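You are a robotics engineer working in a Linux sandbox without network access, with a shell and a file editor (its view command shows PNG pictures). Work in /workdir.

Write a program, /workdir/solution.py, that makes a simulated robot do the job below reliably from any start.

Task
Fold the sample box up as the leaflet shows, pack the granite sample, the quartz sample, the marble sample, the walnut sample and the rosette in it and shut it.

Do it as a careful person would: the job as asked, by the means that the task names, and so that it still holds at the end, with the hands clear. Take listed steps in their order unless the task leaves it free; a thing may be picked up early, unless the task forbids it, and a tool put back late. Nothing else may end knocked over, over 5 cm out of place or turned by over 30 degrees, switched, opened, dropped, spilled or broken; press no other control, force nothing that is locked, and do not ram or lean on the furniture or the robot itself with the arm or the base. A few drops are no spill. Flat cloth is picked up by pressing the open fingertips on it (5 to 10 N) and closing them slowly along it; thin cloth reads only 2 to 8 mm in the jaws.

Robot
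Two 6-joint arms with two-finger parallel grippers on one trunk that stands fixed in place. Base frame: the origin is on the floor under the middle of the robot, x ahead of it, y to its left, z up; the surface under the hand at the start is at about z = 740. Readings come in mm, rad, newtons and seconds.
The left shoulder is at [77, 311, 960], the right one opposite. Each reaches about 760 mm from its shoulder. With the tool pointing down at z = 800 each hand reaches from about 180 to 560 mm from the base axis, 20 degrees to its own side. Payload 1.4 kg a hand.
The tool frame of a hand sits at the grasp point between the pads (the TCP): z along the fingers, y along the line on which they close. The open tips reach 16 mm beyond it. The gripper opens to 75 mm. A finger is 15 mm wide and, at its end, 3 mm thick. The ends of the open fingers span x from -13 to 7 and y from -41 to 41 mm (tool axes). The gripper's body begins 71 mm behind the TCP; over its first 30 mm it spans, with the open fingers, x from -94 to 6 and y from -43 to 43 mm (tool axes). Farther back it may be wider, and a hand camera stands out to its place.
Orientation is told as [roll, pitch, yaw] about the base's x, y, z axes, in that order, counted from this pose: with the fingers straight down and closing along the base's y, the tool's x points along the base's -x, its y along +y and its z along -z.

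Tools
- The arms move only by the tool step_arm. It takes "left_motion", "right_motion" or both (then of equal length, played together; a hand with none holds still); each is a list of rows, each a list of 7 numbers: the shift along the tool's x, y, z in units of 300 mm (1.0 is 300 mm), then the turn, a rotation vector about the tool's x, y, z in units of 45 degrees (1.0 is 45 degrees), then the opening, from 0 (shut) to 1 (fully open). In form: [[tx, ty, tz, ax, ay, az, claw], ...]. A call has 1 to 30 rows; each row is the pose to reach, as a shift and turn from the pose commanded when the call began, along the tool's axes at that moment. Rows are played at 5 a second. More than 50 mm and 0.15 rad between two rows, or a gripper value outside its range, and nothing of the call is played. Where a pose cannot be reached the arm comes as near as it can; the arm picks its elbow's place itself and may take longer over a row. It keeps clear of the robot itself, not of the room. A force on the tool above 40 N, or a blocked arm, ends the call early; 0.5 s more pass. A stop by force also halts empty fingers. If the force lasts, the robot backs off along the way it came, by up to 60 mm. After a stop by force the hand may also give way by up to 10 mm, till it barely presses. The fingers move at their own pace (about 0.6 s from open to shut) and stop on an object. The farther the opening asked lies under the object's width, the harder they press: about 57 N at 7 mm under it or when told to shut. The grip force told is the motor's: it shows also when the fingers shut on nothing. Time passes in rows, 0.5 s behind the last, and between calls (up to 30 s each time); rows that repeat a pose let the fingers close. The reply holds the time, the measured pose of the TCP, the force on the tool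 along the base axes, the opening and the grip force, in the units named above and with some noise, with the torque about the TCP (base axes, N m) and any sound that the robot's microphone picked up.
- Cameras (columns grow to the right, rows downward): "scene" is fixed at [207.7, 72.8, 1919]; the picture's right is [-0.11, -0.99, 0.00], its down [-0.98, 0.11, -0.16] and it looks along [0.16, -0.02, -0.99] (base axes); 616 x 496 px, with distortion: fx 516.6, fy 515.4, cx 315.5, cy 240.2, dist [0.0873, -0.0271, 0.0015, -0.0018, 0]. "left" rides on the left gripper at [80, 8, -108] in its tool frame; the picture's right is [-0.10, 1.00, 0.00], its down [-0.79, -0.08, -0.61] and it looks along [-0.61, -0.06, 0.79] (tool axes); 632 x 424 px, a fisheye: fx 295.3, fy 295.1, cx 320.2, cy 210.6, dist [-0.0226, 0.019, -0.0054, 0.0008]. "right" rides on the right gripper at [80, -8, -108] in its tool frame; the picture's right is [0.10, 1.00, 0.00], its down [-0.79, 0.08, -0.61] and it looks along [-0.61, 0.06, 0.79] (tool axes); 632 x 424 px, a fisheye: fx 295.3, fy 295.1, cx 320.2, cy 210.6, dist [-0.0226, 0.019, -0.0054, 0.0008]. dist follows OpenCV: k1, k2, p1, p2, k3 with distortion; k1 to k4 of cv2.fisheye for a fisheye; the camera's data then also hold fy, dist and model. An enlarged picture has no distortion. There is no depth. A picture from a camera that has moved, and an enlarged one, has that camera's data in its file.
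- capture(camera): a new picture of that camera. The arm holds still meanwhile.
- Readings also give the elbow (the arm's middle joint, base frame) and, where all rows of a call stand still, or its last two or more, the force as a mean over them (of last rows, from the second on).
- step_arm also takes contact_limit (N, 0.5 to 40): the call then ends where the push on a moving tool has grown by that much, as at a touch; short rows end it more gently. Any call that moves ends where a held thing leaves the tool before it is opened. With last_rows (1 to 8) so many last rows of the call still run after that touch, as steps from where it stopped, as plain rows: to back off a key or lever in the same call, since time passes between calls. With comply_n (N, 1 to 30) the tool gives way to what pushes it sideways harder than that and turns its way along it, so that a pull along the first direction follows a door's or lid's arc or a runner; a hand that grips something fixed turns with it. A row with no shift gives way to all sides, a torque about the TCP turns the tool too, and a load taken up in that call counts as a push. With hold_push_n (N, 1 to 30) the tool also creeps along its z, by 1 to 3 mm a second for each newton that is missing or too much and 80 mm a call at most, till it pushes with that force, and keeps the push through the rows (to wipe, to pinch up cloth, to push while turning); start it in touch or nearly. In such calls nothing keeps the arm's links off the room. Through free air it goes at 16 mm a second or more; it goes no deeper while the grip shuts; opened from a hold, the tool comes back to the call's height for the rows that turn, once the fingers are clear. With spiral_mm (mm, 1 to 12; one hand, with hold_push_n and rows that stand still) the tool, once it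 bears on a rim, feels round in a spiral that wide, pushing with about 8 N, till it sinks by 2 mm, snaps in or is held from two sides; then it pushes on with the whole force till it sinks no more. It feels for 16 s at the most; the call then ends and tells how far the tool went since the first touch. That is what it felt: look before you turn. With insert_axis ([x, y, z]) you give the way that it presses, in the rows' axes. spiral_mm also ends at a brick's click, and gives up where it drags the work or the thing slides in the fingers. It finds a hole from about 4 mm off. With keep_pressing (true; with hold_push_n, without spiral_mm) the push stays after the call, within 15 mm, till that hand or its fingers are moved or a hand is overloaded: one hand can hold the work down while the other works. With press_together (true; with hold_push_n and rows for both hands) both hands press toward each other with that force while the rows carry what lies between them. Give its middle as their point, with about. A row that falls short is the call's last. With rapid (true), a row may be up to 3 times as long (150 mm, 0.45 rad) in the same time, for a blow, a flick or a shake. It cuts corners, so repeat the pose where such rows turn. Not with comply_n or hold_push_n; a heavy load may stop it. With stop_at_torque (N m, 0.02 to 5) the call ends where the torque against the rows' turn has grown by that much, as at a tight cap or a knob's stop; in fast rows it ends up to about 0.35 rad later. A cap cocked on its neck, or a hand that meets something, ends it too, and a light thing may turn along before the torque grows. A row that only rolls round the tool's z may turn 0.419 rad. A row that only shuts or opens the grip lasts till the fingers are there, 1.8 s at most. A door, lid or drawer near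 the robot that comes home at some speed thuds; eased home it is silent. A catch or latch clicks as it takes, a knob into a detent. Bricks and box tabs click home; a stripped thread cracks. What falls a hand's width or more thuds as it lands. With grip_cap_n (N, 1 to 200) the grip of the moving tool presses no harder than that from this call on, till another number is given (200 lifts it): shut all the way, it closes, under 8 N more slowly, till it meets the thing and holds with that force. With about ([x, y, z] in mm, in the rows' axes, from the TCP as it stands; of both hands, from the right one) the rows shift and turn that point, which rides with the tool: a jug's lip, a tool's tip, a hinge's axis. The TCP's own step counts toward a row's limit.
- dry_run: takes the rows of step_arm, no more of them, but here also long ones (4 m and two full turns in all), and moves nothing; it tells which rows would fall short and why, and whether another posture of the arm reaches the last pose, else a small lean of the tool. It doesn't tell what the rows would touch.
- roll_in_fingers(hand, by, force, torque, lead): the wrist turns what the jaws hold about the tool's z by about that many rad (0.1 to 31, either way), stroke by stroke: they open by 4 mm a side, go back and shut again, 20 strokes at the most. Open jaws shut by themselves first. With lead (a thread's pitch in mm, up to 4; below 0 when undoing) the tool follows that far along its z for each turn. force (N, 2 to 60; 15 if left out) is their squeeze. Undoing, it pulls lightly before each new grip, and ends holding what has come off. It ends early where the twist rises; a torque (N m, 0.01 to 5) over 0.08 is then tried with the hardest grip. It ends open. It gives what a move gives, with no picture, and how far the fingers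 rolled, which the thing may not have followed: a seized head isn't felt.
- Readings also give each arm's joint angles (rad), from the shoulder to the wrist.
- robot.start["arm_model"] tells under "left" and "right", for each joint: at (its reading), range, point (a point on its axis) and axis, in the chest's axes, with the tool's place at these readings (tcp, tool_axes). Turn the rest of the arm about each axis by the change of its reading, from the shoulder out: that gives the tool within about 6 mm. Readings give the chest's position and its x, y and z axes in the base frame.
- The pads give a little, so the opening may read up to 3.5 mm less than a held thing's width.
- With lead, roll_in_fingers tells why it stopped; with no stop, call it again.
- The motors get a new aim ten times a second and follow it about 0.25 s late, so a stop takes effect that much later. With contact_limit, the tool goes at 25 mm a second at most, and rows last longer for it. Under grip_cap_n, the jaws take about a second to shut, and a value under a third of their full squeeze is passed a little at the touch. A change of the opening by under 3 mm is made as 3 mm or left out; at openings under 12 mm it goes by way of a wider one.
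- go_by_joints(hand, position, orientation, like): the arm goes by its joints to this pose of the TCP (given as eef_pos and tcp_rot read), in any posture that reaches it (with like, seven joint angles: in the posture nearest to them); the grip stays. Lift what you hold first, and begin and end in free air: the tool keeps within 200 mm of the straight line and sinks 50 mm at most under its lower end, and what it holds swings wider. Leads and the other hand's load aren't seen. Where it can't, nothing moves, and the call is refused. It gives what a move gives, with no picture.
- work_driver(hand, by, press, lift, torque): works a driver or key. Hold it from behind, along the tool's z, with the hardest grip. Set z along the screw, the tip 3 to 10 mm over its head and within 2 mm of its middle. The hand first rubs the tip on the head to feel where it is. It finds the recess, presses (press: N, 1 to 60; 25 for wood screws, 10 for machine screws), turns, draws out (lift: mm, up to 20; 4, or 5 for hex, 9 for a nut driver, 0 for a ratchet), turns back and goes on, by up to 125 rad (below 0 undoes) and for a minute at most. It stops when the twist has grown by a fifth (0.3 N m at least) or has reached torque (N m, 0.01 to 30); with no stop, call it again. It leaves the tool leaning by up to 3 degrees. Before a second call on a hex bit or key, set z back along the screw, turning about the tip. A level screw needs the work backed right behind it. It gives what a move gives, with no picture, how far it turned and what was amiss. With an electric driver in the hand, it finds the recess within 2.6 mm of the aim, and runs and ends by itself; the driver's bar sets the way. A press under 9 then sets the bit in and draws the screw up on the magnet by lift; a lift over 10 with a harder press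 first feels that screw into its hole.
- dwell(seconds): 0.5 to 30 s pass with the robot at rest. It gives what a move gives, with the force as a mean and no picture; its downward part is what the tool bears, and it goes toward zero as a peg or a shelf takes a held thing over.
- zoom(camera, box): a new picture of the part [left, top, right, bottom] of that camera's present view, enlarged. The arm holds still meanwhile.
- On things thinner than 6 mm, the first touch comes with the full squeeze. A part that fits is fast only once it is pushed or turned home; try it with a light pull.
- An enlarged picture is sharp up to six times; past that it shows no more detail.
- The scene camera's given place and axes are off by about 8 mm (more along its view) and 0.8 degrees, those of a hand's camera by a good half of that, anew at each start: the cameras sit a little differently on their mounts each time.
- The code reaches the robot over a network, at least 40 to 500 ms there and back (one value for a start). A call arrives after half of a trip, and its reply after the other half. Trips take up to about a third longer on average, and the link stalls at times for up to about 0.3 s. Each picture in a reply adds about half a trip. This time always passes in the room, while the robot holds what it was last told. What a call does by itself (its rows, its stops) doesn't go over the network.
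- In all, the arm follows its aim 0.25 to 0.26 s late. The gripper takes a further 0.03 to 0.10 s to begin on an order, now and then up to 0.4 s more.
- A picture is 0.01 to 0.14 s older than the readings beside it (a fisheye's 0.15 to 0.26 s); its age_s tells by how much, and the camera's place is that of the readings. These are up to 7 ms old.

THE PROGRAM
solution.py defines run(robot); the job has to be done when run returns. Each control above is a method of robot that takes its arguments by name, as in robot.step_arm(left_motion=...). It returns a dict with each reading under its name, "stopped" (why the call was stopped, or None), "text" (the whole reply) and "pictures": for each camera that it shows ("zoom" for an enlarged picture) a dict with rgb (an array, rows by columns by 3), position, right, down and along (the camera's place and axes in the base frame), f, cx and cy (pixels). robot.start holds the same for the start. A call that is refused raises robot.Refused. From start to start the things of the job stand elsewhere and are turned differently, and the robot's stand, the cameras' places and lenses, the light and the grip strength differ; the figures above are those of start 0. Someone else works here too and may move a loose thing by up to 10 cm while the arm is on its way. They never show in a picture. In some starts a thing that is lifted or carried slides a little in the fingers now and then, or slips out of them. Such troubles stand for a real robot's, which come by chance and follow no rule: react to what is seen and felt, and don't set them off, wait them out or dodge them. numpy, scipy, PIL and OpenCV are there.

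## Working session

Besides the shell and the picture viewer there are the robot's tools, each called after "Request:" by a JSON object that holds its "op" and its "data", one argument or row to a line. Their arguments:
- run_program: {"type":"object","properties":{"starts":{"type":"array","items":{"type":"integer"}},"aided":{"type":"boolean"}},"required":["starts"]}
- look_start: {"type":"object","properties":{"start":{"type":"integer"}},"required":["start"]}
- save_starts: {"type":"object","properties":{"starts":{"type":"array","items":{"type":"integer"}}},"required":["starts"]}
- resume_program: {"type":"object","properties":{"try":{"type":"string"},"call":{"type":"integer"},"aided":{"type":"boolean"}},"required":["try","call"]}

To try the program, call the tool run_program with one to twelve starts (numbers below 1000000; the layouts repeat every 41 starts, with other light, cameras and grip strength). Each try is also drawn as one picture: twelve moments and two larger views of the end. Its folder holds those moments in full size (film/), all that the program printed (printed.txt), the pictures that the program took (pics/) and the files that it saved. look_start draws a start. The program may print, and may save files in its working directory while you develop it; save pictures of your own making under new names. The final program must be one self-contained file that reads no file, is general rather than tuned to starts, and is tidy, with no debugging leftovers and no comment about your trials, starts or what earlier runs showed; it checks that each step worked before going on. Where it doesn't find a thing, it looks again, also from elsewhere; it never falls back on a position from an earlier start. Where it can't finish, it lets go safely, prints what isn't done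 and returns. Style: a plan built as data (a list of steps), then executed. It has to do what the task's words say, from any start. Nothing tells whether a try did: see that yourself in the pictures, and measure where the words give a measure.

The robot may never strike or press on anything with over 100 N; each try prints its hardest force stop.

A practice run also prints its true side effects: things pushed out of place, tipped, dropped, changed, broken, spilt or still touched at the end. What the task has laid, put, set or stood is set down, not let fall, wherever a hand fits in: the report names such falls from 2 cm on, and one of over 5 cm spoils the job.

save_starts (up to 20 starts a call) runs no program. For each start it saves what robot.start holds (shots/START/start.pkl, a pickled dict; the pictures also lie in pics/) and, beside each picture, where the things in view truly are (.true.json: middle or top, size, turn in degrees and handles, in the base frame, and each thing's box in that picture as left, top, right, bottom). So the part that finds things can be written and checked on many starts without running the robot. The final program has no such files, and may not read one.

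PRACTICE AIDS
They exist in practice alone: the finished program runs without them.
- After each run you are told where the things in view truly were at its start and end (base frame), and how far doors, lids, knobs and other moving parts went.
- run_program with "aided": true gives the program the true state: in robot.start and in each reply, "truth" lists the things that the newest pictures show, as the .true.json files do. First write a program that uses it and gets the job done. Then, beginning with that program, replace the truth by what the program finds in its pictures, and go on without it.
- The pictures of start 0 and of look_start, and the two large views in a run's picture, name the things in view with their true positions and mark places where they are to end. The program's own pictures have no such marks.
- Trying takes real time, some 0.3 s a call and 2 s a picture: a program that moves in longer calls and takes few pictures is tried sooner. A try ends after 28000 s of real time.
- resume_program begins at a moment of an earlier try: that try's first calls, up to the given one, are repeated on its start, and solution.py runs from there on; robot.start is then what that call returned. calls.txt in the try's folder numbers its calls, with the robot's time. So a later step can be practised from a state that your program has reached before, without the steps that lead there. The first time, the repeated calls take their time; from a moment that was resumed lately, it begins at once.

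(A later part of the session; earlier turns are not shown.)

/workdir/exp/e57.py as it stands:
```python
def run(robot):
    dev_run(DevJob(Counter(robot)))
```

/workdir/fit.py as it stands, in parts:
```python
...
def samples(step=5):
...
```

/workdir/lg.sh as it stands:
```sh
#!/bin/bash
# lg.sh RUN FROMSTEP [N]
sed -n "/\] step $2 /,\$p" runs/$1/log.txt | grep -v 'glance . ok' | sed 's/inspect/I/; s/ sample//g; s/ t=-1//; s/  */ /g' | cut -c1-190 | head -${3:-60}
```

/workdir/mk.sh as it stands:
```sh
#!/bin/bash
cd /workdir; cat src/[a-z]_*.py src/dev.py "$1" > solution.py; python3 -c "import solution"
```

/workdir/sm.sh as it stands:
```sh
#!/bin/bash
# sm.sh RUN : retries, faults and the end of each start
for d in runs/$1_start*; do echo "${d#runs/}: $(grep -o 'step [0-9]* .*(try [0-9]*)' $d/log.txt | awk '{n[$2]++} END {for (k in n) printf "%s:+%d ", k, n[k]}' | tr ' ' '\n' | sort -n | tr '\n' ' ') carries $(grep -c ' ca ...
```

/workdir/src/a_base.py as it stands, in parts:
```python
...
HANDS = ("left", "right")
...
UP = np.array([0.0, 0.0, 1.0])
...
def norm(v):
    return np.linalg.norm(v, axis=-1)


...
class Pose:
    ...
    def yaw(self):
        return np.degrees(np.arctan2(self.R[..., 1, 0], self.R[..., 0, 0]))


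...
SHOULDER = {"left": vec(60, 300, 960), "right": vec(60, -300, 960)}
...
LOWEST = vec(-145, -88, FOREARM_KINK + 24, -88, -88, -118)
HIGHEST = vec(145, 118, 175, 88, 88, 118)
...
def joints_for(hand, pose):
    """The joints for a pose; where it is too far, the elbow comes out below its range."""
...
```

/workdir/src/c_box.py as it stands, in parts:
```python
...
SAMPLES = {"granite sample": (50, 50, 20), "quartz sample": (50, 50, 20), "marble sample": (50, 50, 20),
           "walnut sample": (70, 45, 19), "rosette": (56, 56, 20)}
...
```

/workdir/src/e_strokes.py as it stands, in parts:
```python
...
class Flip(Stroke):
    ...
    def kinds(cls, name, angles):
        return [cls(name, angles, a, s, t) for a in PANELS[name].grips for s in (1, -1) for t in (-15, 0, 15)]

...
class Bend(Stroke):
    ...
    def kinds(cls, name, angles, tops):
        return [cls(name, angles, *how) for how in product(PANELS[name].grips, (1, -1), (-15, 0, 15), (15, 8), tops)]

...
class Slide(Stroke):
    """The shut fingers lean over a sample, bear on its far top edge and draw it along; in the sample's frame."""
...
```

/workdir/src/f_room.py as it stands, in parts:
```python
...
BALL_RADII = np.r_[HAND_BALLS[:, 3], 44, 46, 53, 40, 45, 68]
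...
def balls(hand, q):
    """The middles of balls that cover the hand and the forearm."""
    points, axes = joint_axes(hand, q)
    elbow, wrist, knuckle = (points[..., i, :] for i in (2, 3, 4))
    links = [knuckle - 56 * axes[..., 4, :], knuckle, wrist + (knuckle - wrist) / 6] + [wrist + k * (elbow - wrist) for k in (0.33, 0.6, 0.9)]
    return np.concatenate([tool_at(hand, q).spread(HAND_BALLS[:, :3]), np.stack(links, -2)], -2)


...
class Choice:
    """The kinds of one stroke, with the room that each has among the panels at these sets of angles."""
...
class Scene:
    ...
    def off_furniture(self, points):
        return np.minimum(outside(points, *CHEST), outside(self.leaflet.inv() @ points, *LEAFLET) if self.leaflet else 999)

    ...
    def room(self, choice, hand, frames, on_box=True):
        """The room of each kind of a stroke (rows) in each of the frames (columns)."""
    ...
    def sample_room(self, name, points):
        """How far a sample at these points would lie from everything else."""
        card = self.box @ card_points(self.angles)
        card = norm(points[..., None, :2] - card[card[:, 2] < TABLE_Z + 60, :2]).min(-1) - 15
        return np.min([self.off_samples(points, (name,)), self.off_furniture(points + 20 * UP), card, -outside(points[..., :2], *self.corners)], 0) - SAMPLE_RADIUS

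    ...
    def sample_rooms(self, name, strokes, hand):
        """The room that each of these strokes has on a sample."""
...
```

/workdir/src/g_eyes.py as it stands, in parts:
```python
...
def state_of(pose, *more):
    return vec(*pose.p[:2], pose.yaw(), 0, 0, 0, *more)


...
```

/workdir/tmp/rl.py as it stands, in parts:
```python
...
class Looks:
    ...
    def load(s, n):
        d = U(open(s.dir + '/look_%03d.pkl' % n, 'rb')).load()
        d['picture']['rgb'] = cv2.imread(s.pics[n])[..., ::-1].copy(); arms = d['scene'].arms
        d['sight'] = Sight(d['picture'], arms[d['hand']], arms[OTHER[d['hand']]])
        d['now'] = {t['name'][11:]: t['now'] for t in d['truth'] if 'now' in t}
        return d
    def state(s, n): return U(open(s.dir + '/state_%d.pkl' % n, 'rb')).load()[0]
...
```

View /workdir/runs/113_start67/film.png

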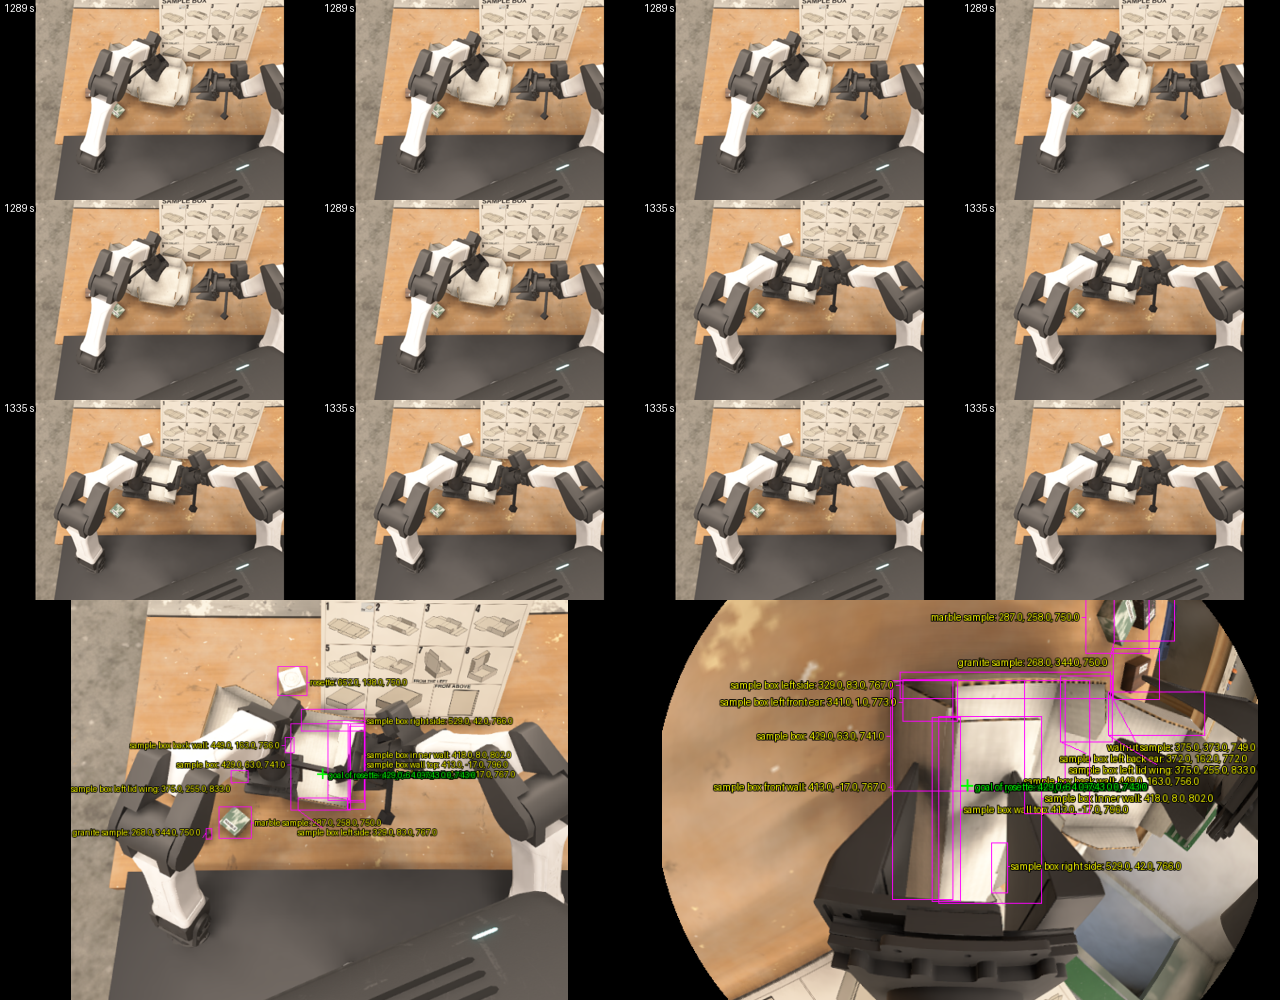

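```bash
cd /workdir; ls runs/113_start67 | head -30; cat runs/113_start67/printed.txt | head; cat runs/113_start67/log.txt | tail -20 | cut -c1-200; cat runs/113_start67/moves.txt | sed 's/  */ /g' | cut -c1-140; cat exp/e61.py
```

```text
calls.txt
film
film.png
moves.txt
pics
printed.txt
solution.py
True
beak [-54. -77.  53.] w 24.1 [ 1. -2.] LFE=113 WT=2 FW=96 IW=60 BW=39 RBE=64 LBE=73 RS=65 LS=65 RFE=113
reach [124.  33.  85.] w 43.6 [ 1. -2.] LFE=113 WT=2 FW=96 IW=61 RS=65 RBE=64 LS=65 RFE=113 BW=39
A0 [128.  31.  46.] w 43.6 [ 1. -2.] LFE=113 WT=2 RS=65 FW=96 IW=61 RBE=64 LS=65 RFE=113 BW=39
A1 [100.  35.  27.] w 6.9 [-0. -0.] RS=83 LFE=110 WT=5 RBE=76 FW=92 IW=64 RFE=110 LS=66 BW=36
A2 [100.  35.  27.] w 6.6 [-0. -0.] RS=83 LFE=110 WT=5 RBE=77 FW=92 IW=67 LS=66 RFE=103 BW=36
A3 [100.  35.  27.] w 6.6 [-0. -0.] RS=84 LFE=110 WT=5 RBE=77 FW=92 IW=67 LS=66 RFE=101 BW=36
reach [-118.   31.   83.] w 43.9 [-0. -0.] LFE=110 WT=5 FW=91 IW=68 LS=66 LBE=73 RFE=97 BW=36 RS=83
B [-94.  33.  25.] w 2.6 [ 3. -1.] LS=92 LFE=90 WT=5 LBE=90 FW=89 IW=82 BW=35 RFE=89 RBE=73
roll [-56. -65.  52.] w 48.8 [4. 1.] LS=92 LFE=90 WT=5 LBE=90 IW=73 FW=91 BW=36 RFE=98 RS=74
537 r tip [-57.4 -72.9 72. ] goal [-58. -69.9 73.3] F [-1.3 -5.9 0.2] w 74.9/75 g 1 
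538 r tip [-56.5 -72.2 68.8] goal [-58. -69.2 71.7] F [-1.2 -6.3 1.3] w 71.0/70 g 1 
539 r tip [-56.9 -70.7 68. ] goal [-58. -66.3 71.7] F [-0.3 -6.4 3.1] w 71.0/70 g 1 
540 r tip [-55.2 -73.6 54. ] goal [-58. -75.1 50.4] F [ 0.5 -3.2 5.7] w 24.1/24 g 3 
541 r tip [-55.2 -73.4 53.4] goal [-58. -74.8 50.2] F [-0.5 -4. 6.7] w 24.1/24 g 3 
542 r tip [-54.9 -74.4 53.2] goal [-58. -78.3 50.2] F [2. 0.1 6.9] w 24.1/24 g 3 
543 r tip [-53.9 -76.8 53.3] goal [-58. -81. 50.2] F [1.1 0. 6.1] w 24.1/24 g 3 
545 l tip [ 8.3 21.4 88.1] goal [ 2. 14.3 90.7] F [-0.4 0.1 -2.1] w 0.0/0 g 42 
548 l tip [128.2 30.7 46.1] goal [120.3 25. 26.8] F [-0.5 0.3 4.3] w 43.6/44 g 0 
550 l tip [100.1 35.1 26.5] goal [93.7 25. 32.4] F [5.4 0.1 1. ] w 6.9/6 g 7 
552 l tip [99.6 35.2 26.9] goal [93.7 25. 32.4] F [ 3.4 0.9 -0.4] w 6.6/0 g 6 
554 l tip [99.6 35.2 26.9] goal [93.7 25. 32.4] F [4. 0.5 0.6] w 6.6/0 g 6 
556 l tip [113.9 36.6 88.4] goal [107.4 25. 91.6] F [-2.8 0.7 -1. ] w 43.9/44 g 0 
559 l tip [-94.3 33.2 25.4] goal [-93.9 25. 32.4] F [-1.5 -1.7 8.9] w 2.6/0 g 57 
561 r tip [-56.4 -64.5 52.4] goal [-58.1 -65.6 47.2] F [ 2. -3. 9.7] w 48.8/48 g 2 
563 l tip [-102.5 31.7 88.6] goal [-107.3 25. 91.6] F [ 3.2 -0.1 -1.5] w 44.6/44 g 0 
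def run(robot):
    k = int(open('/workdir/tmp/k').read()); open('/workdir/tmp/k', 'w').write(str(k + 1))
    job = load_state(robot, '109_start67', 511); robot = job.body.robot; robot.n = 536
    class U(pickle.Unpickler):
        def persistent_load(self, i): return robot if i == 'robot' else None if i == 'shape' else globals()[i]
    sc = U(open('/workdir/runs/109_start67/look_536.pkl', 'rb')).load()['scene']
    job.scene, job.arms, job.body.arms, job.shape = sc, sc.arms, sc.arms, BoxShape(sc); A = sc.angles
    sc.box = sc.box @ on_table(-1., 0., .2).shifted(-TABLE_Z * UP)
    hand, helper = 'right', 'left'; roll = Roll(A, -1, 58, 0)
    holder = min(Hold.kinds((20, 40), 27), key=lambda h: norm((sc.box @ h.at(-1).pose).p - sc.arms['left'].goal.p) + 100 * norm(log_rot((sc.box @ h.at(-1).pose).R @ sc.arms['left'].goal.R.T)))
    PA = eval(open('/workdir/tmp/pa').read())
    first, second = Pinch('right side', A, *PA[0]), Pinch('left side', A, *PA[1])
    def show(t, h=None):
        r = robot.zoom(camera='scene', box=[200, 110, 400, 260]); B = true_box(r['truth']); a = sc.arms[h or helper]
        print(t, job.tip(a.name, sc.box).round(), 'w %.1f' % a.width, B and (sc.box.inv() @ job.fix @ B).p[:2].round(), ' '.join(w for w in truth_line(r).split() if w[:2] not in ('LW', 'RW', 'FL', 'LI')))
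    print(job.stand_wall(hand, roll)); show('beak', hand)
    job.play(helper, holder.leave()); sc.angles.update(roll.moves)
    job.reach(helper, first); show('reach')
    for i, to in enumerate(first.land()[:PA[2]]): job.play(helper, [to, To(rows=2)]); show('A%d' % i)
    job.play(helper, first.leave()[4 - PA[2] and 1:]); job.reach(helper, second); show('reach')
    job.play(helper, second.land(10)); show('B'); roll.lead = 0
    job.play(hand, roll.roll()); show('roll', hand); job.play(helper, second.leave()); show('left')cat: runs/113_start67/log.txt: No such file or directory
```

```bash
cd /workdir; cat src/b_arm.py
```

```text
# ------------------------------------------------------------------ motion

FRICTION_LAG = vec(0.17, 0.36, 0.23, 0.17, 0.23, 0.17)    # degrees that a joint trails its aim
GIVE = np.degrees(1 / vec(80, 80, 80, 10, 10, 10))        # degrees per N m that a joint yields
SAG = vec(0, 0.035, 0.04, 0.35, 0.1, 0)                   # the same for what the readings don't show
LONGEST_LAG, LAG_PER_NEWTON = 42.0, 4.0                   # mm; an arm that trails its aim by more counts as blocked,
WIDEST_LAG = 8.4                                          # and so does one whose big joints trail by more degrees
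OPEN = 75.0
TIP = vec(0, 0, 16)
NO_PUSH = np.zeros(6)


def yielding(hand, q, push):
    """How far the joints give under a wrench, and the share of it that the arm exerts without counting as blocked."""
    give = GIVE * joint_torques(hand, q, push)
    excess = norm(tool_at(hand, q + give).p - tool_at(hand, q).p) - LAG_PER_NEWTON * norm(push[..., :3])
    return give, 1 / np.maximum(np.maximum(excess / LONGEST_LAG, np.abs(give[..., :3]).max(-1) / WIDEST_LAG), 1)


def camera_pose(picture):
    R = np.c_[picture["right"], picture["down"], picture["along"]]
    return Pose(picture["position"], Rotation.from_matrix(R).as_matrix())


class Arm:
    """One arm. Poses are true ones: the readings corrected by the calibration."""

    def __init__(self, name, start):
        self.name = name
        self.offset = np.zeros(6)
        self.read(start)
        self.mount_told = self.told.inv() @ camera_pose(start["pictures"][name])
        self.mount = self.mount_told
        self.gap, self.in_doubt = OPEN, False
        self.aim_at_reading()

    def read(self, reply):
        n = self.name
        self.told = Pose(reply[n + "_eef_pos"], Rotation.from_euler("xyz", reply[n + "_tcp_rot"]).as_matrix() @ TOOL_DOWN)
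        self.q = joints_for(n, self.told)
        self.width, self.grip = reply[n + "_gripper_width"], reply[n + "_grip_force"]
        self.force = np.array(reply[n + "_wrist_force"])

    def aim_at_reading(self):
        self.aim, self.q_goal, self.lead, self.push = self.told, self.q, np.zeros(6), NO_PUSH

    def recover_aim(self):
        """At rest in free air: where the arm is well off its goal after a stop, so is the commanded pose."""
        off = tool_at(self.name, self.q_goal).inv() @ self.told
        if norm(off.p) > 3.5 or norm(log_rot(off.R)) > 0.025:
            self.aim = self.aim @ off
        self.in_doubt = False

    def bend(self, q):
        return self.offset + SAG * weight_torques(self.name, q)

    def pose_at(self, q):
        return tool_at(self.name, q + self.bend(q))

    @property
    def pose(self):
        return self.pose_at(self.q)

    @property
    def goal(self):
        return self.pose_at(self.q_goal)

    def solve(self, goal):
        """The joint readings at which the tool truly has this pose."""
        q = joints_for(self.name, goal)
        return q - self.bend(q)

    def next_aim(self, goal, push):
        """The pose to command so that the tool gets to `goal` and exerts the wrench `push`."""
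        q = self.solve(goal)
        self.lead = np.clip(self.lead + 3 * (q - self.q_goal), -FRICTION_LAG, FRICTION_LAG)
        self.q_goal, self.push = q, push
        give, share = yielding(self.name, q, push)
        return tool_at(self.name, np.clip(q + self.lead + share * give, LOWEST + 0.2, HIGHEST - 0.2))


class To:
    """A waypoint: pose, opening (mm) and loads; what is left out stays as it was.

    A load is a force (N) that the tool is to exert and the point of the tool where it does so."""

    def __init__(self, pose=None, gap=None, loads=None, speed=150.0, rows=1):
        self.pose, self.gap, self.loads, self.speed, self.rows = pose, gap, loads, speed, rows

    def placed(self, frame):
        return To(self.pose and frame @ self.pose, self.gap,
                  self.loads and [(frame.R @ force, point) for force, point in self.loads], self.speed, self.rows)

    def wrench(self, pose):
        return sum((np.r_[force, np.cross(pose.R @ point, force)] for force, point in self.loads), NO_PUSH)


class Body:
    """Both arms and the cameras."""

    def __init__(self, robot):
        self.robot = robot
        self.arms = {h: Arm(h, robot.start) for h in HANDS}
        self.heard = ""

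    def take(self, reply):
        self.heard += str(reply.get("heard") or "")
        for arm in self.arms.values():
            arm.read(reply)
        return reply

    def wait(self, seconds):
        self.take(self.robot.dwell(seconds=seconds))

    @staticmethod
    def rows_of(arm, way):
        pose, gap, push, rows = arm.goal, arm.gap, arm.push, []
        for to in way:
            end = to.pose or pose
            end_gap = gap if to.gap is None else float(np.clip(to.gap, 0, OPEN))
            end_push = push if to.loads is None else to.wrench(end)
            travel, turn = norm(end.p - pose.p), norm(log_rot(end.R @ pose.R.T))
            loading = norm(end_push[:3]) - norm(push[:3])
            n = int(np.ceil(max(to.rows, travel / (to.speed / 5), turn / (to.speed / 1500), loading / 3, -loading / 8) - 1e-6))
            for t in np.arange(1, n + 1) / n:
                rows.append((pose.towards(end, t), gap + t * (end_gap - gap), push + t * (end_push - push)))
            pose, gap, push = end, end_gap, end_push
        return rows

    def move(self, ways, frame=None, **options):
        """Plays waypoints, {hand: [waypoint, ...]}, given in `frame`; returns why it was stopped, or None."""
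        rows = {h: self.rows_of(self.arms[h], [to.placed(frame) if frame else to for to in way]) for h, way in ways.items()}
        longest = vec(47, 0.14) * (3 if options.get("rapid") else 1)
        aims = [{h: (self.arms[h].aim, self.arms[h].gap) for h in rows}]
        for i in range(max(len(r) for r in rows.values())):
            last, new = aims[-1], {}
            for h, r in rows.items():
                pose, gap, push = r[min(i, len(r) - 1)]
                new[h] = (self.arms[h].next_aim(pose, push), gap)
            steps = [last[h][0].inv() @ new[h][0] for h in rows]
            n = int(max((vec(norm(d.p), norm(log_rot(d.R))) / longest).max() for d in steps)) + 1
            aims += [{h: (last[h][0].towards(new[h][0], k / n), new[h][1]) for h in rows} for k in range(1, n + 1)]
        for first in range(1, len(aims), 30):
            motion = {}
            for h in rows:
                arm = self.arms[h]
                origin, motion[h + "_motion"] = arm.aim.inv(), []
                for arm.aim, arm.gap in (row[h] for row in aims[first:first + 30]):
                    d = origin @ arm.aim
                    motion[h + "_motion"].append([*(d.p / 300), *(log_rot(d.R) / (np.pi / 4)), arm.gap / OPEN])
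            reply = self.take(self.robot.step_arm(**motion, **options))
            for h in rows:
                self.arms[h].in_doubt |= any("out of reach" in key for key in reply)
            if reply["stopped"]:
                for arm in self.arms.values():
                    arm.in_doubt = True
                    arm.aim_at_reading()
                return reply["stopped"]
        return None

    def swing(self, hand, stops, gap=None):
        """Waypoints that take the arm by its joints through the joint angles `stops`."""
        arm, way = self.arms[hand], []
        q = arm.q_goal
        for end in np.clip(stops, LOWEST + 1, HIGHEST - 1):
            poses = tool_at(hand, q + np.outer(np.linspace(0, 1, 9), end - q))
            turn = sum(norm(log_rot(b @ a.T)) for a, b in zip(poses.R, poses.R[1:]))
            n = int(np.ceil(max(norm(np.diff(poses.p, axis=0)).sum() / 70, turn / 0.26)))
            way += [To(arm.pose_at(q + (end - q) * k / n), gap, [], speed=1000) for k in range(1, n + 1)]
            q = end
        return way
```

```bash
cd /workdir/tmp; cat rl.py | head -40; python3 - <<'E'
import sys,glob,pickle
sys.path.insert(0,'/workdir/tmp')
from rl import *
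L=Looks('109_start67')
import re
last=None
for f in sorted(glob.glob('/workdir/runs/109_start67/look_*.pkl'),key=lambda f:int(re.findall(r'look_(\d+)',f)[0])):
    n=int(re.findall(r'look_(\d+)',f)[0])
    class U(pickle.Unpickler):
        def persistent_load(self,i): return None
        def find_class(self,m,nm):
            try: return super().find_class(m,nm)
            except Exception: return type(nm,(),{})
    try: d=U(open(f,'rb')).load()
    except Exception as e: print(e); break
    t=[t['centre'] for t in d['truth'] if t['name']=='rosette']
    if t and t!=last: print(n,t); last=t
E
```

```text
# run-log loader: L = Looks('100_start43'); d = L.load(591); d['sight']
import sys, glob, pickle, os
sys.path.insert(0, '/workdir')
import solution as S
from solution import *
class U(pickle.Unpickler):
    def find_class(self, m, n): return Exception if n == 'Refused' else super().find_class(m, n)
    def persistent_load(self, i): return None if i in ('robot', 'shape') else getattr(S, i)
class Looks:
    def __init__(s, run):
        s.dir = '/workdir/runs/' + run
        s.calls = sorted(int(f.split('_')[-1][:-4]) for f in glob.glob(s.dir + '/look_*.pkl'))
        pics = sorted((f for f in glob.glob(s.dir + '/pics/*.png') if 'zoom' not in f and '/000_' not in f), key=lambda f: int(os.path.basename(f).split('_')[0]))
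        s.pics = dict(zip(s.calls, pics[-len(s.calls):]))
    def load(s, n):
        d = U(open(s.dir + '/look_%03d.pkl' % n, 'rb')).load()
        d['picture']['rgb'] = cv2.imread(s.pics[n])[..., ::-1].copy(); arms = d['scene'].arms
        d['sight'] = Sight(d['picture'], arms[d['hand']], arms[OTHER[d['hand']]])
        d['now'] = {t['name'][11:]: t['now'] for t in d['truth'] if 'now' in t}
        return d
    def state(s, n): return U(open(s.dir + '/state_%d.pkl' % n, 'rb')).load()[0]
def overlay(sight,shape,state,k=1,tol=1.2):
    im=cv2.resize(sight.rgb[...,::-1].copy(),None,fx=k,fy=k,interpolation=cv2.INTER_CUBIC)
    o=shape.outline(state[None],sight.pose.p); m,kind=merits(sight,*o,tol); uv=sight.project(o[0][0])
    for u,mm,kk in zip(uv,m[0],kind[0]):
        if kk: cv2.circle(im,(int((u[0]+.5)*k*16-8),int((u[1]+.5)*k*16-8)),20,((0,200,0) if mm>.4 else (0,0,255)) if kk!=WEAK else ((255,200,0) if mm>.3 else (255,0,255)),-1,cv2.LINE_AA,4)
    return im
def brief(state): return ' '.join('%s=%.0f' % (SHORT[n], a) for n, a in zip(JOINTED, state[6:]) if abs(a) > 1.5)
NEWOBJ class argument must be a type, not NoneType
```

```bash
cd /workdir/tmp; python3 - <<'E'
from rl import *
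L=Looks('109_start67'); last=None
for n in L.calls:
    d=U(open(L.dir+'/look_%03d.pkl'%n,'rb')).load()
    t=[t['centre'] for t in d['truth'] if t['name']=='rosette']
    if t and t!=last: print(n,t, d['scene'].samples.get('rosette') and d['scene'].samples['rosette'].p.round()); last=t
E
grep -n -i "rosette" /workdir/runs/109_start67/log.txt | head
```

```text
4 [[577.0, 145.0, 750.0]] None
586 [[597.0, 136.0, 750.0]] None
612 [[641.0, 106.0, 750.0]] None
674 [[552.0, 222.0, 750.0]] [620. 103. 740.]
684 [[360.0, 136.0, 812.0]] None
689 [[361.0, 132.0, 753.0]] None
697 [[348.0, 38.0, 753.0]] None
718 [[345.0, 35.0, 753.0]] None
744 [[344.0, 35.0, 753.0]] None
769 [[334.0, 29.0, 753.0]] None
781 [[402.0, 63.0, 753.0]] None
807 [[400.0, 60.0, 753.0]] None
836 [[398.0, 57.0, 753.0]] None
198:[655 t=-1 cpu=337] step 28 pack the rosette
200:[669 t=-1 cpu=339] step 28 pack the rosette (try 2)
203:  slide rosette () True
204:[674 t=-1 cpu=340] step 28 pack the rosette (try 3)
```

```bash
cd /workdir; ls runs/113_start67/pics; cat tmp/pa; python3 - <<'E'
import glob,cv2,numpy as np
fs=sorted(f for f in glob.glob('/workdir/runs/113_start67/pics/*zoom*.png'))
ims=[cv2.resize(cv2.imread(f),(480,360)) for f in fs[:6]]
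while len(ims)<6: ims.append(ims[0]*0)
cv2.imwrite('/workdir/tmp/a.png',np.vstack([np.hstack(ims[:3]),np.hstack(ims[3:])]))
E
```

```text
591_right.json
591_right.png
599_zoom.json
599_zoom.png
602_zoom.json
602_zoom.png
604_zoom.json
604_zoom.png
606_zoom.json
606_zoom.png
608_zoom.json
608_zoom.png
610_zoom.json
610_zoom.png
613_zoom.json
613_zoom.png
615_zoom.json
615_zoom.png
617_zoom.json
617_zoom.png
619_zoom.json
619_zoom.png
((25,-1,0,95),(-25,1,0,95),4)
```

View /workdir/tmp/a.png

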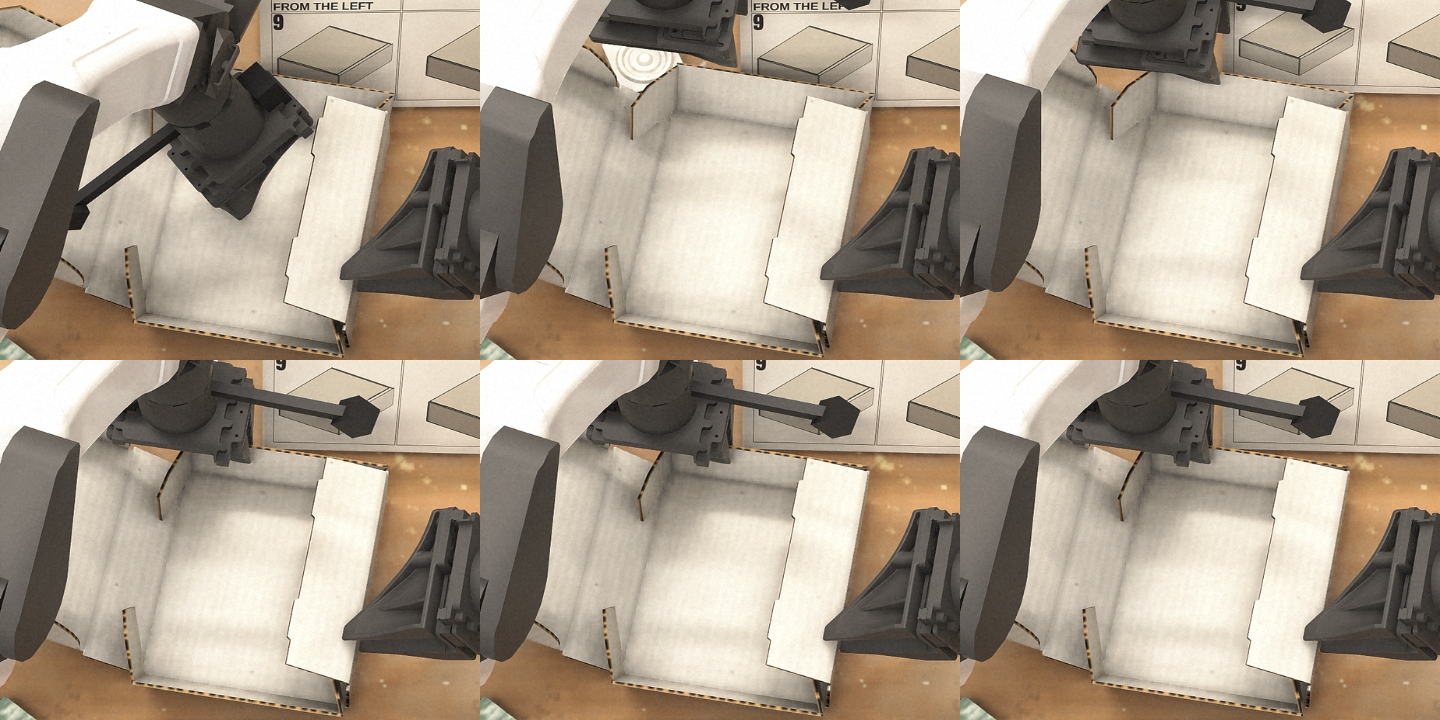

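```bash
cd /workdir; ./mk.sh exp/e57.py; ./lg.sh 109_start51 26 40; cd tmp; python3 - <<'E'
from rl import *
L=Looks('109_start51'); job=L.state(577); sc=job.scene
name='marble sample'; print(state_of(sc.box)[:3], {n:state_of(p)[:3].round() for n,p in sc.samples.items()}, sc.leaflet.p, sc.leaflet.yaw(), sc.corners)
place, slides = sc.samples[name], Slide.kinds(name)
print('room now', sc.sample_room(name, place.p), sc.off_furniture(place.p+20*UP), norm((place.p-SHOULDER['left'])[:2]))
ways = place.p + np.array([place.R @ s.way * s.length for s in slides])[:, None] * np.linspace(0.2, 1, 5)[:, None]
free = sc.sample_room(name, ways).min(1) > min(0, sc.sample_room(name, place.p) - 1)
print(free.sum())
for hand in HANDS:
    ch=Choice(slides); r0=sc.room(ch,hand,place[None],False)[:,0]; r=sc.sample_rooms(name,slides,hand)
    print(hand,(r0>3).sum(),(r>3).sum(),((r>3)&free).sum())
    for i in np.flatnonzero(r0>3):
        s=slides[i]; w=place.R@s.way
        if s.length in(75,150): print('  ',round(np.degrees(np.arctan2(w[1],w[0]))),s.length,'lean',round(np.degrees(np.arccos(-s.R[2,2]))),r0[i].round(),r[i].round(),free[i])
E
```

```text
[577 cpu=381] step 26 pack the marble
 slide marble () False
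 slide marble () False
 slide marble () False
 #579 spot wal [-2.9 0. ] err [-5.6 0.6] [404.0, 193.0, 749.0]
 #582 spot wal [-1.1 -2.2] err [-8.4 0.4] [469.0, 327.0, 749.0]
 slide walnut (np.float64(312.0097370938672),) True
[582 cpu=383] step 26 pack the marble (try 2)
 slide marble () False
 slide marble () False
 slide marble () False
 slide marble (np.float64(183.06142956576252),) False
 #584 spot ros [-4.5 0.4] err [-10.9 3.7] [623.0, 212.0, 750.0]
 #587 spot ros [4. 0.7] err [-10.2 3.1] [567.0, 306.0, 750.0]
 slide rosette (np.float64(332.582803264002),) True
[587 cpu=385] step 26 pack the marble (try 3)
 slide marble () False
 slide marble () False
 slide marble () False
 slide marble (np.float64(183.06142956576252),) False
 #589 spot wal [-0.7 2.9] err [-9.1 3.3] [469.0, 327.0, 749.0]
 #592 spot wal [ 0.9 -4.1] err [-10.1 -0.4] [412.0, 373.0, 749.0]
 slide walnut (np.float64(445.4994862459849),) True
[592 cpu=387] step 26 pack the marble (try 4)
 slide marble () False
 slide marble () False
 slide marble () False
 slide marble (np.float64(183.06142956576252),) False
 slide walnut (np.float64(490.8969195423837),) False
 #594 spot ros [-0.4 0.9] err [-10.5 4. ] [567.0, 306.0, 750.0]
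 #597 spot ros [ 2.5 -2.4] err [-10.2 1.6] [527.0, 368.0, 750.0]
 slide rosette (np.float64(426.66969948848475),) True
[597 cpu=389] step 26 pack the marble (try 5)
 slide marble () False
 slide marble () False
 slide marble () False
 slide marble (np.float64(183.06142956576252),) False
 slide walnut (np.float64(490.8969195423837),) False
 slide rosette (np.float64(487.4213237874672),) False
[597 cpu=391] step 26 pack the marble (try 6)
[ 368.1  -30.6 -123.4] {'rosette': array([618., 213.,  19.]), 'walnut sample': array([403., 192., -41.]), 'marble sample': array([713.,  63., -34.])} [ 710. -260.  740.] 0.0 (array([ 295., -770.]), array([980., 415.]))
room now 73.29100113648872 113.29100113648872 694.867223354543
456
left 0 0 0
right 0 0 0
```

```bash
cd /workdir/tmp; python3 - <<'E'
from rl import *
L=Looks('109_start51'); last=None
for n in L.calls:
    d=U(open(L.dir+'/look_%03d.pkl'%n,'rb')).load()
    t=[t['centre'] for t in d['truth'] if t['name']=='marble sample']
    if t and t!=last: print(n,t); last=t
import json
far=[]
for f in sorted(glob.glob('/workdir/shots/*/pics/000_scene.true.json')+glob.glob('/workdir/shots/*/000_scene.true.json')):
    T=json.load(open(f)); T=T if isinstance(T,list) else T.get('things',T)
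    for t in T:
        if t['name'] in SAMPLES: far.append((round(norm((np.array(t['centre'])-SHOULDER['left'])[:2])),f.split('/')[3],t['name'][:3],t['centre'][:2]))
print(len(far),sorted(far)[::-1][:14]); print(LOWEST,HIGHEST)
E
sed -n 95,198p ../src/a_base.py
```

```text
4 [[716.0, 65.0, 750.0]]
205 [(697, '10', 'mar', [716.0, 65.0]), (671, '33', 'mar', [726.0, 218.0]), (669, '6', 'gra', [696.0, 92.0]), (660, '8', 'gra', [680.0, 74.0]), (659, '6', 'qua', [636.0, -21.0]), (653, '0', 'qua', [652.0, 25.0]), (647, '13', 'ros', [669.0, 82.0]), (645, '35', 'qua', [684.0, 137.0]), (643, '23', 'gra', [635.0, 12.0]), (638, '14', 'qua', [669.0, 110.0]), (633, '27', 'ros', [671.0, 133.0]), (629, '7', 'gra', [675.0, 168.0]), (629, '18', 'qua', [679.0, 190.0]), (626, '17', 'gra', [662.0, 128.0])]
[-145.   -88.    37.8  -88.   -88.  -118. ] [145. 118. 175.  88.  88. 118.]
        return np.einsum("...ij,...j->...i", self.R, np.asarray(other, float)) + self.p

    def spread(self, points):
        """All points mapped by each pose."""
        return points @ np.swapaxes(self.R, -1, -2) + self.p[..., None, :]

    def inv(self):
        back = np.swapaxes(self.R, -1, -2)
        return Pose(-np.einsum("...ij,...j->...i", back, self.p), back)

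    def shifted(self, d):
        return Pose(self.p + d, self.R)

    def towards(self, other, t):
        return Pose(self.p + t * (other.p - self.p), rot(t * log_rot(other.R @ self.R.T)) @ self.R)

    def yaw(self):
        return np.degrees(np.arctan2(self.R[..., 1, 0], self.R[..., 0, 0]))


def turn_about(point, R):
    point = np.asarray(point, float)
    return Pose(point - R @ point, R)


def on_table(x, y, yaw):
    return Pose(np.stack([x, y, np.full_like(x, TABLE_Z, float)], -1), rz(yaw))


def nudge(pose, x):
    return pose @ Pose(x[:3], rot(x[3:6]))


# -------------------------------------------------------------- kinematics
# Joints, in degrees and alike for both arms: azimuth, shoulder, elbow, wrist pitch, wrist swing, roll.

SHOULDER = {"left": vec(60, 300, 960), "right": vec(60, -300, 960)}
SHOULDER_OUT, UPPER_ARM, FOREARM, WRIST_LINK = 20.0, 264.0, np.hypot(245, 60), 74.0
FOREARM_KINK = np.degrees(np.arctan2(60, 245))
WRIST_TO_TCP = vec(44, 0, 166.3)
LOWEST = vec(-145, -88, FOREARM_KINK + 24, -88, -88, -118)
HIGHEST = vec(145, 118, 175, 88, 88, 118)
LINK_MASS = vec(1.47, 0.98, 0.47, 0.40, 0.70)


def arm_points(hand, q):
    """The shoulder, the elbow and the two joints of the wrist."""
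    pitch = np.cumsum(q[..., 1:4], -1) - (0, FOREARM_KINK, 0)
    links = vec(UPPER_ARM, FOREARM, WRIST_LINK)
    start = np.zeros_like(q[..., :1])
    out = SHOULDER_OUT + np.concatenate([start, np.cumsum(links * sin(pitch), -1)], -1)
    high = np.concatenate([start, np.cumsum(links * cos(pitch), -1)], -1)
    return SHOULDER[hand] + np.stack([out * cos(q[..., :1]), out * sin(q[..., :1]), high], -1)


def tool_at(hand, q):
    R = rz(q[..., 0]) @ ry(q[..., 1:4].sum(-1)) @ rx(q[..., 4]) @ rz(q[..., 5])
    return Pose(arm_points(hand, q)[..., 3, :] + R @ WRIST_TO_TCP, R)


def joints_for(hand, pose):
    """The joints for a pose; where it is too far, the elbow comes out below its range."""
    w = pose.p - pose.R @ WRIST_TO_TCP - SHOULDER[hand]
    azimuth = np.degrees(np.arctan2(w[..., 1], w[..., 0]))
    R = rz(-azimuth) @ pose.R
    swing = -np.degrees(np.arcsin(np.clip(R[..., 1, 2], -1, 1)))
    pitch = np.degrees(np.arctan2(R[..., 0, 2], R[..., 2, 2])) % 360
    across = R[..., 0, :] * cos(pitch)[..., None] - R[..., 2, :] * sin(pitch)[..., None]
    roll = np.degrees(np.arctan2(-across[..., 1], across[..., 0]))
    out = norm(w[..., :2]) - SHOULDER_OUT - WRIST_LINK * sin(pitch)
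    high = w[..., 2] - WRIST_LINK * cos(pitch)
    c = (out ** 2 + high ** 2 - UPPER_ARM ** 2 - FOREARM ** 2) / (2 * UPPER_ARM * FOREARM)
    bend = np.degrees(np.arccos(np.clip(c, -1, 1)))
    shoulder = np.degrees(np.arctan2(out, high) - np.arctan2(FOREARM * sin(bend), UPPER_ARM + FOREARM * cos(bend)))
    elbow = bend + FOREARM_KINK
    return np.stack([azimuth, shoulder, elbow - 60 * np.maximum(c - 1, 0), pitch - shoulder - elbow, swing, roll], -1)


def joint_room(q):
    """How far (degrees) the nearest joint is from the end of its range."""
    return np.minimum(q - LOWEST, HIGHEST - q).min(-1)


def joint_axes(hand, q):
    """A point on each joint's axis, and the axis."""
    points, R = arm_points(hand, q), rz(q[..., 0]) @ ry(q[..., 1:4].sum(-1))
    points = points[..., [0, 0, 1, 2, 3, 3], :]
    points[..., 0, :] = SHOULDER[hand]
    level = R[..., 1]
    return points, np.stack([UP + 0 * level, level, level, level, R[..., 0], (R @ rx(q[..., 4]))[..., 2]], -2)


def joint_torques(hand, q, wrench):
    """What the joints bear (N m) of a force (N) and torque (N mm) at the TCP."""
    points, axes = joint_axes(hand, q)
    lever = tool_at(hand, q).p[..., None, :] - points
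    return (axes * (np.cross(lever, wrench[..., None, :3]) + wrench[..., None, 3:])).sum(-1) / 1000


def weight_torques(hand, q):
    points, axes = joint_axes(hand, q)
    middles = np.r_[(points[1:5] + points[2:6]) / 2, [tool_at(hand, q) @ (-40, 0, -90)]]
    pull = np.outer(LINK_MASS, -9.81e-3 * UP)
    return np.array([0.0] + [axes[i] @ np.cross(middles[i - 1:] - points[i], pull[i - 1:]).sum(0) for i in range(1, 6)])
```

```bash
cd /workdir/tmp; python3 - <<'E'
from rl import *
L=Looks('109_start51'); job=L.state(577); sc=job.scene
name='marble sample'; place=sc.samples[name]
for lean in (55,62,68,72):
    slides=[Slide(name,h,75,lean,c) for h in range(0,360,15) for c in (90,-90,135,-135)]
    ch=Choice(slides); r0=sc.room(ch,'left',place[None],False)[:,0]; r=sc.sample_rooms(name,slides,'left')
    i=np.argsort(-r0)[:4]
    for k in i:
        s=slides[k]; w=place.R@s.way; q=joints_for('left',place@ch.poses[k])
        print(lean,round(np.degrees(np.arctan2(w[1],w[0]))),(90,-90,135,-135)[k%4],r0[k].round(),r[k].round(),ch.clear[k].round(),q[1].round(), 'low', (balls('left',q)[...,2]-BALL_RADII).min().round()-740)
E
```

```text
55 146 -90 -8.0 -8.0 92.0 [-22.  87.  34.   5.  10.  97.] low -1.0
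55 131 -90 -13.0 -13.0 92.0 [-19.  88.  31.  10.  24. 108.] low -1.0
55 176 90 -18.0 -18.0 92.0 [-18.  89.  29.   8. -12. -98.] low -1.0
55 161 -135 -29.0 -29.0 223.0 [-24.  87.  39.  -1.  -4. 132.] low -38.0
62 146 -90 15.0 15.0 70.0 [-21.  84.  46. -11.  11.  96.] low -10.0
62 131 -90 12.0 12.0 70.0 [-18.  84.  44.  -6.  27. 105.] low -10.0
62 176 90 10.0 10.0 70.0 [-19.  85.  43.  -9. -13. -97.] low -10.0
62 161 90 0.0 0.0 70.0 [-16.  87.  38.  -8.   3. -89.] low -10.0
68 146 -90 25.0 25.0 50.0 [-21.  84.  51. -22.  12.  95.] low -19.0
68 131 -90 22.0 8.0 50.0 [-18.  85.  49. -18.  28. 103.] low -19.0
68 176 90 21.0 5.0 50.0 [-19.  85.  48. -21. -14. -96.] low -19.0
68 161 90 13.0 -17.0 50.0 [-16.  87.  44. -20.   3. -89.] low -19.0
72 146 -90 25.0 10.0 36.0 [-21.  85.  52. -29.  12.  94.] low -25.0
72 131 -90 25.0 3.0 36.0 [-18.  86.  50. -26.  29. 101.] low -25.0
72 176 90 24.0 5.0 36.0 [-19.  86.  50. -28. -14. -95.] low -25.0
72 161 90 17.0 -29.0 36.0 [-16.  88.  46. -26.   3. -89.] low -25.0
```

```bash
cd /workdir; for d in runs/109_start*; do echo "$d $(grep -c click $d/log.txt) $(grep click $d/log.txt | sed 's/.*<\([0-9]*\) .*| /\1:/' | cut -c1-50 | tr '\n' ' ')"; done; ./sm.sh 109; cat tmp/roll2.py | head -30
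```

```text
runs/109_start46 1 499:heard: click, click> 
runs/109_start51 1 516:heard: click, click> 
runs/109_start53 1 499:heard: click, click> 
runs/109_start54 0 
runs/109_start55 0 
runs/109_start56 1 597:heard: click, click> 
runs/109_start57 1 491:heard: click, click> 
runs/109_start58 1 514:heard: click, click> 
runs/109_start62 1 663:heard: click, click> 
runs/109_start63 1 675:heard: click, click> 
runs/109_start67 1 576:heard: click, click> 
runs/109_start74 1 568:heard: click, click> 
109_start46: 0:+1 2:+1 6:+1 8:+1 11:+1 14:+1 21:+1  carries 11 stops 0 lost 0 |  -3,-1/0.4 BW=86 LID=94(93) FLAP=74(86!) LW=101(93!)
109_start51: 0:+1 2:+1 6:+1 8:+1 11:+1 14:+1 21:+1 24:+2 26:+11  carries 12 stops 1 lost 0 |  -2,-0/0.6 BW=90 LID=93(93) FLAP=71(87!) RBE=82(90!)
109_start53: 0:+1 2:+1 6:+2 8:+1 11:+1 12:+1 14:+1 25:+2  carries 10 stops 4 lost 0 |  -0,-0/-0.5 BW=88 LID=92(92) FLAP=90(87) LBE=81(89!)
109_start54: 0:+1 2:+1 6:+2 8:+1 9:+1 11:+1 14:+1 21:+1 28:+1  carries 10 stops 2 lost 0 |  -0,0/0.1 WT=79(73!) IW=100(106!) BW=89(89) LID=93(93) FLAP=88(87) RBE
109_start55: 0:+1 2:+3 6:+1 8:+1 11:+1 14:+1 23:+3  carries 9 stops 2 lost 0 |  -0,1/0.0 FW=37(42!) WT=32(2!) IW=41(65!)
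109_start56: 0:+1 2:+3 6:+1 8:+1 10:+1 11:+3 14:+1 15:+2 21:+1 24:+1 27:+1  carries 15 stops 3 lost 0 |  -0,-2/0.4 BW=87 LID=93(93) FLAP=80(87!)
109_start57: 0:+1 2:+1 6:+2 8:+1 11:+1 13:+1 14:+1 25:+3 26:+1 29:+1  carries 8 stops 0 lost 0 |  -1,-1/-1.0 BW=89 LID=91(92) FLAP=57(87!) RBE=84(89!) RW=76(90!)
109_start58: 0:+1 2:+1 6:+1 8:+1 10:+1 11:+1 14:+1 24:+3  carries 14 stops 0 lost 0 |  1,-3/0.0 BW=88 LID=92(93) FLAP=88(87)
109_start62: 0:+3 2:+1 6:+1 8:+1 10:+1 11:+1 14:+2 26:+1  carries 11 stops 0 lost 0 |  -0,-1/-0.5 BW=88 LID=94(94) FLAP=71(86!) RBE=84(89!)
109_start63: 0:+1 2:+1 6:+1 8:+1 10:+1 11:+6 14:+1 21:+1 23:+1 26:+3  carries 15 stops 6 lost 0 |  2,-1/0.4 BW=89 LID=90(93) FLAP=66(87!) LBE=84(90!)
109_start67: 0:+3 2:+2 6:+1 8:+1 11:+1 14:+1 21:+1 28:+2 29:+4  carries 13 stops 8 lost 0 |  -4,2/-0.1 BW=4 LID=2 FLAP=68
109_start74: 0:+3 2:+2 6:+2 8:+1 11:+1 12:+1 13:+1 14:+1 21:+1 24:+1 26:+4 27:+1  carries 13 stops 3 lost 0 |  0,3/0.4 BW=93 LID=87(92!) FLAP=74(88!) RBE=83(90!)
import re, glob, sys
sys.path.insert(0, '/workdir')
from solution import *
def lag(hand, to, box):
    to = to.placed(box); push = to.wrench(to.pose); q = joints_for(hand, to.pose); give = GIVE * joint_torques(hand, q, push)
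    d = tool_at(hand, q + give).p - tool_at(hand, q).p
    excess = norm(d) - LAG_PER_NEWTON * norm(push[:3]); k = max(1, excess / LONGEST_LAG, np.abs(give[:3]).max() / WIDEST_LAG)
    return '%3.0f/%.2f/r%2.0f' % (norm(d), 1 / k, joint_room(q + give / k)), give, box.R.T @ d
for d in sorted(sum((glob.glob('/workdir/runs/%s_start*' % r) for r in sys.argv[1:]), [])):
    L = open(d + '/log.txt').read().split('\n')
    for i, l in enumerate(L):
        m = re.match(r'  begin (.) Roll\((.*?)\)', l)
        if not m: continue
        b = [x for x in (re.search(r'inspect x\d box \[(.*?)\]', k) for k in L[:i]) if x][-1][1]; box = on_table(*map(float, b.split()))
        j = next(j for j in range(i, len(L)) if ' inspect ' in L[j] or 'LOST' in L[j]); e = L[j]; mid = ' '.join(L[i:j])
        c = dict(kv.split('=') for kv in m[2].split(',')); side = int(c['side']); r = Roll({'front wall': 36}, side, side * float(c['alon']), float(c['tilt'])); h = 'left' if m[1] == 'l' else 'right'
        e2 = re.search(r'box \[(.*?)\]', e); sh = box.inv() @ on_table(*map(float, e2[1].split())) if e2 else box
        a, p, q = lag(h, r.beak(24, .8), box), lag(h, r.push(45, 30), box), lag(h, r.palm(0, 30), box)
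        print(d[14:].replace('start', ''), m[1], '%2d %3s %3s' % (side, c['alon'], c['tilt']), b.replace('.', ''), '| beak', a[0], 'push', p[0], p[2].round(), 'palm', q[0], '| shift', sh.p[:2].round(), 'B' * mid.count('blocked') + 'H' * mid.count('held thing') + 'c' * mid.count('click'), 'OK' if 'FW=90' in e else 'FAIL')
```

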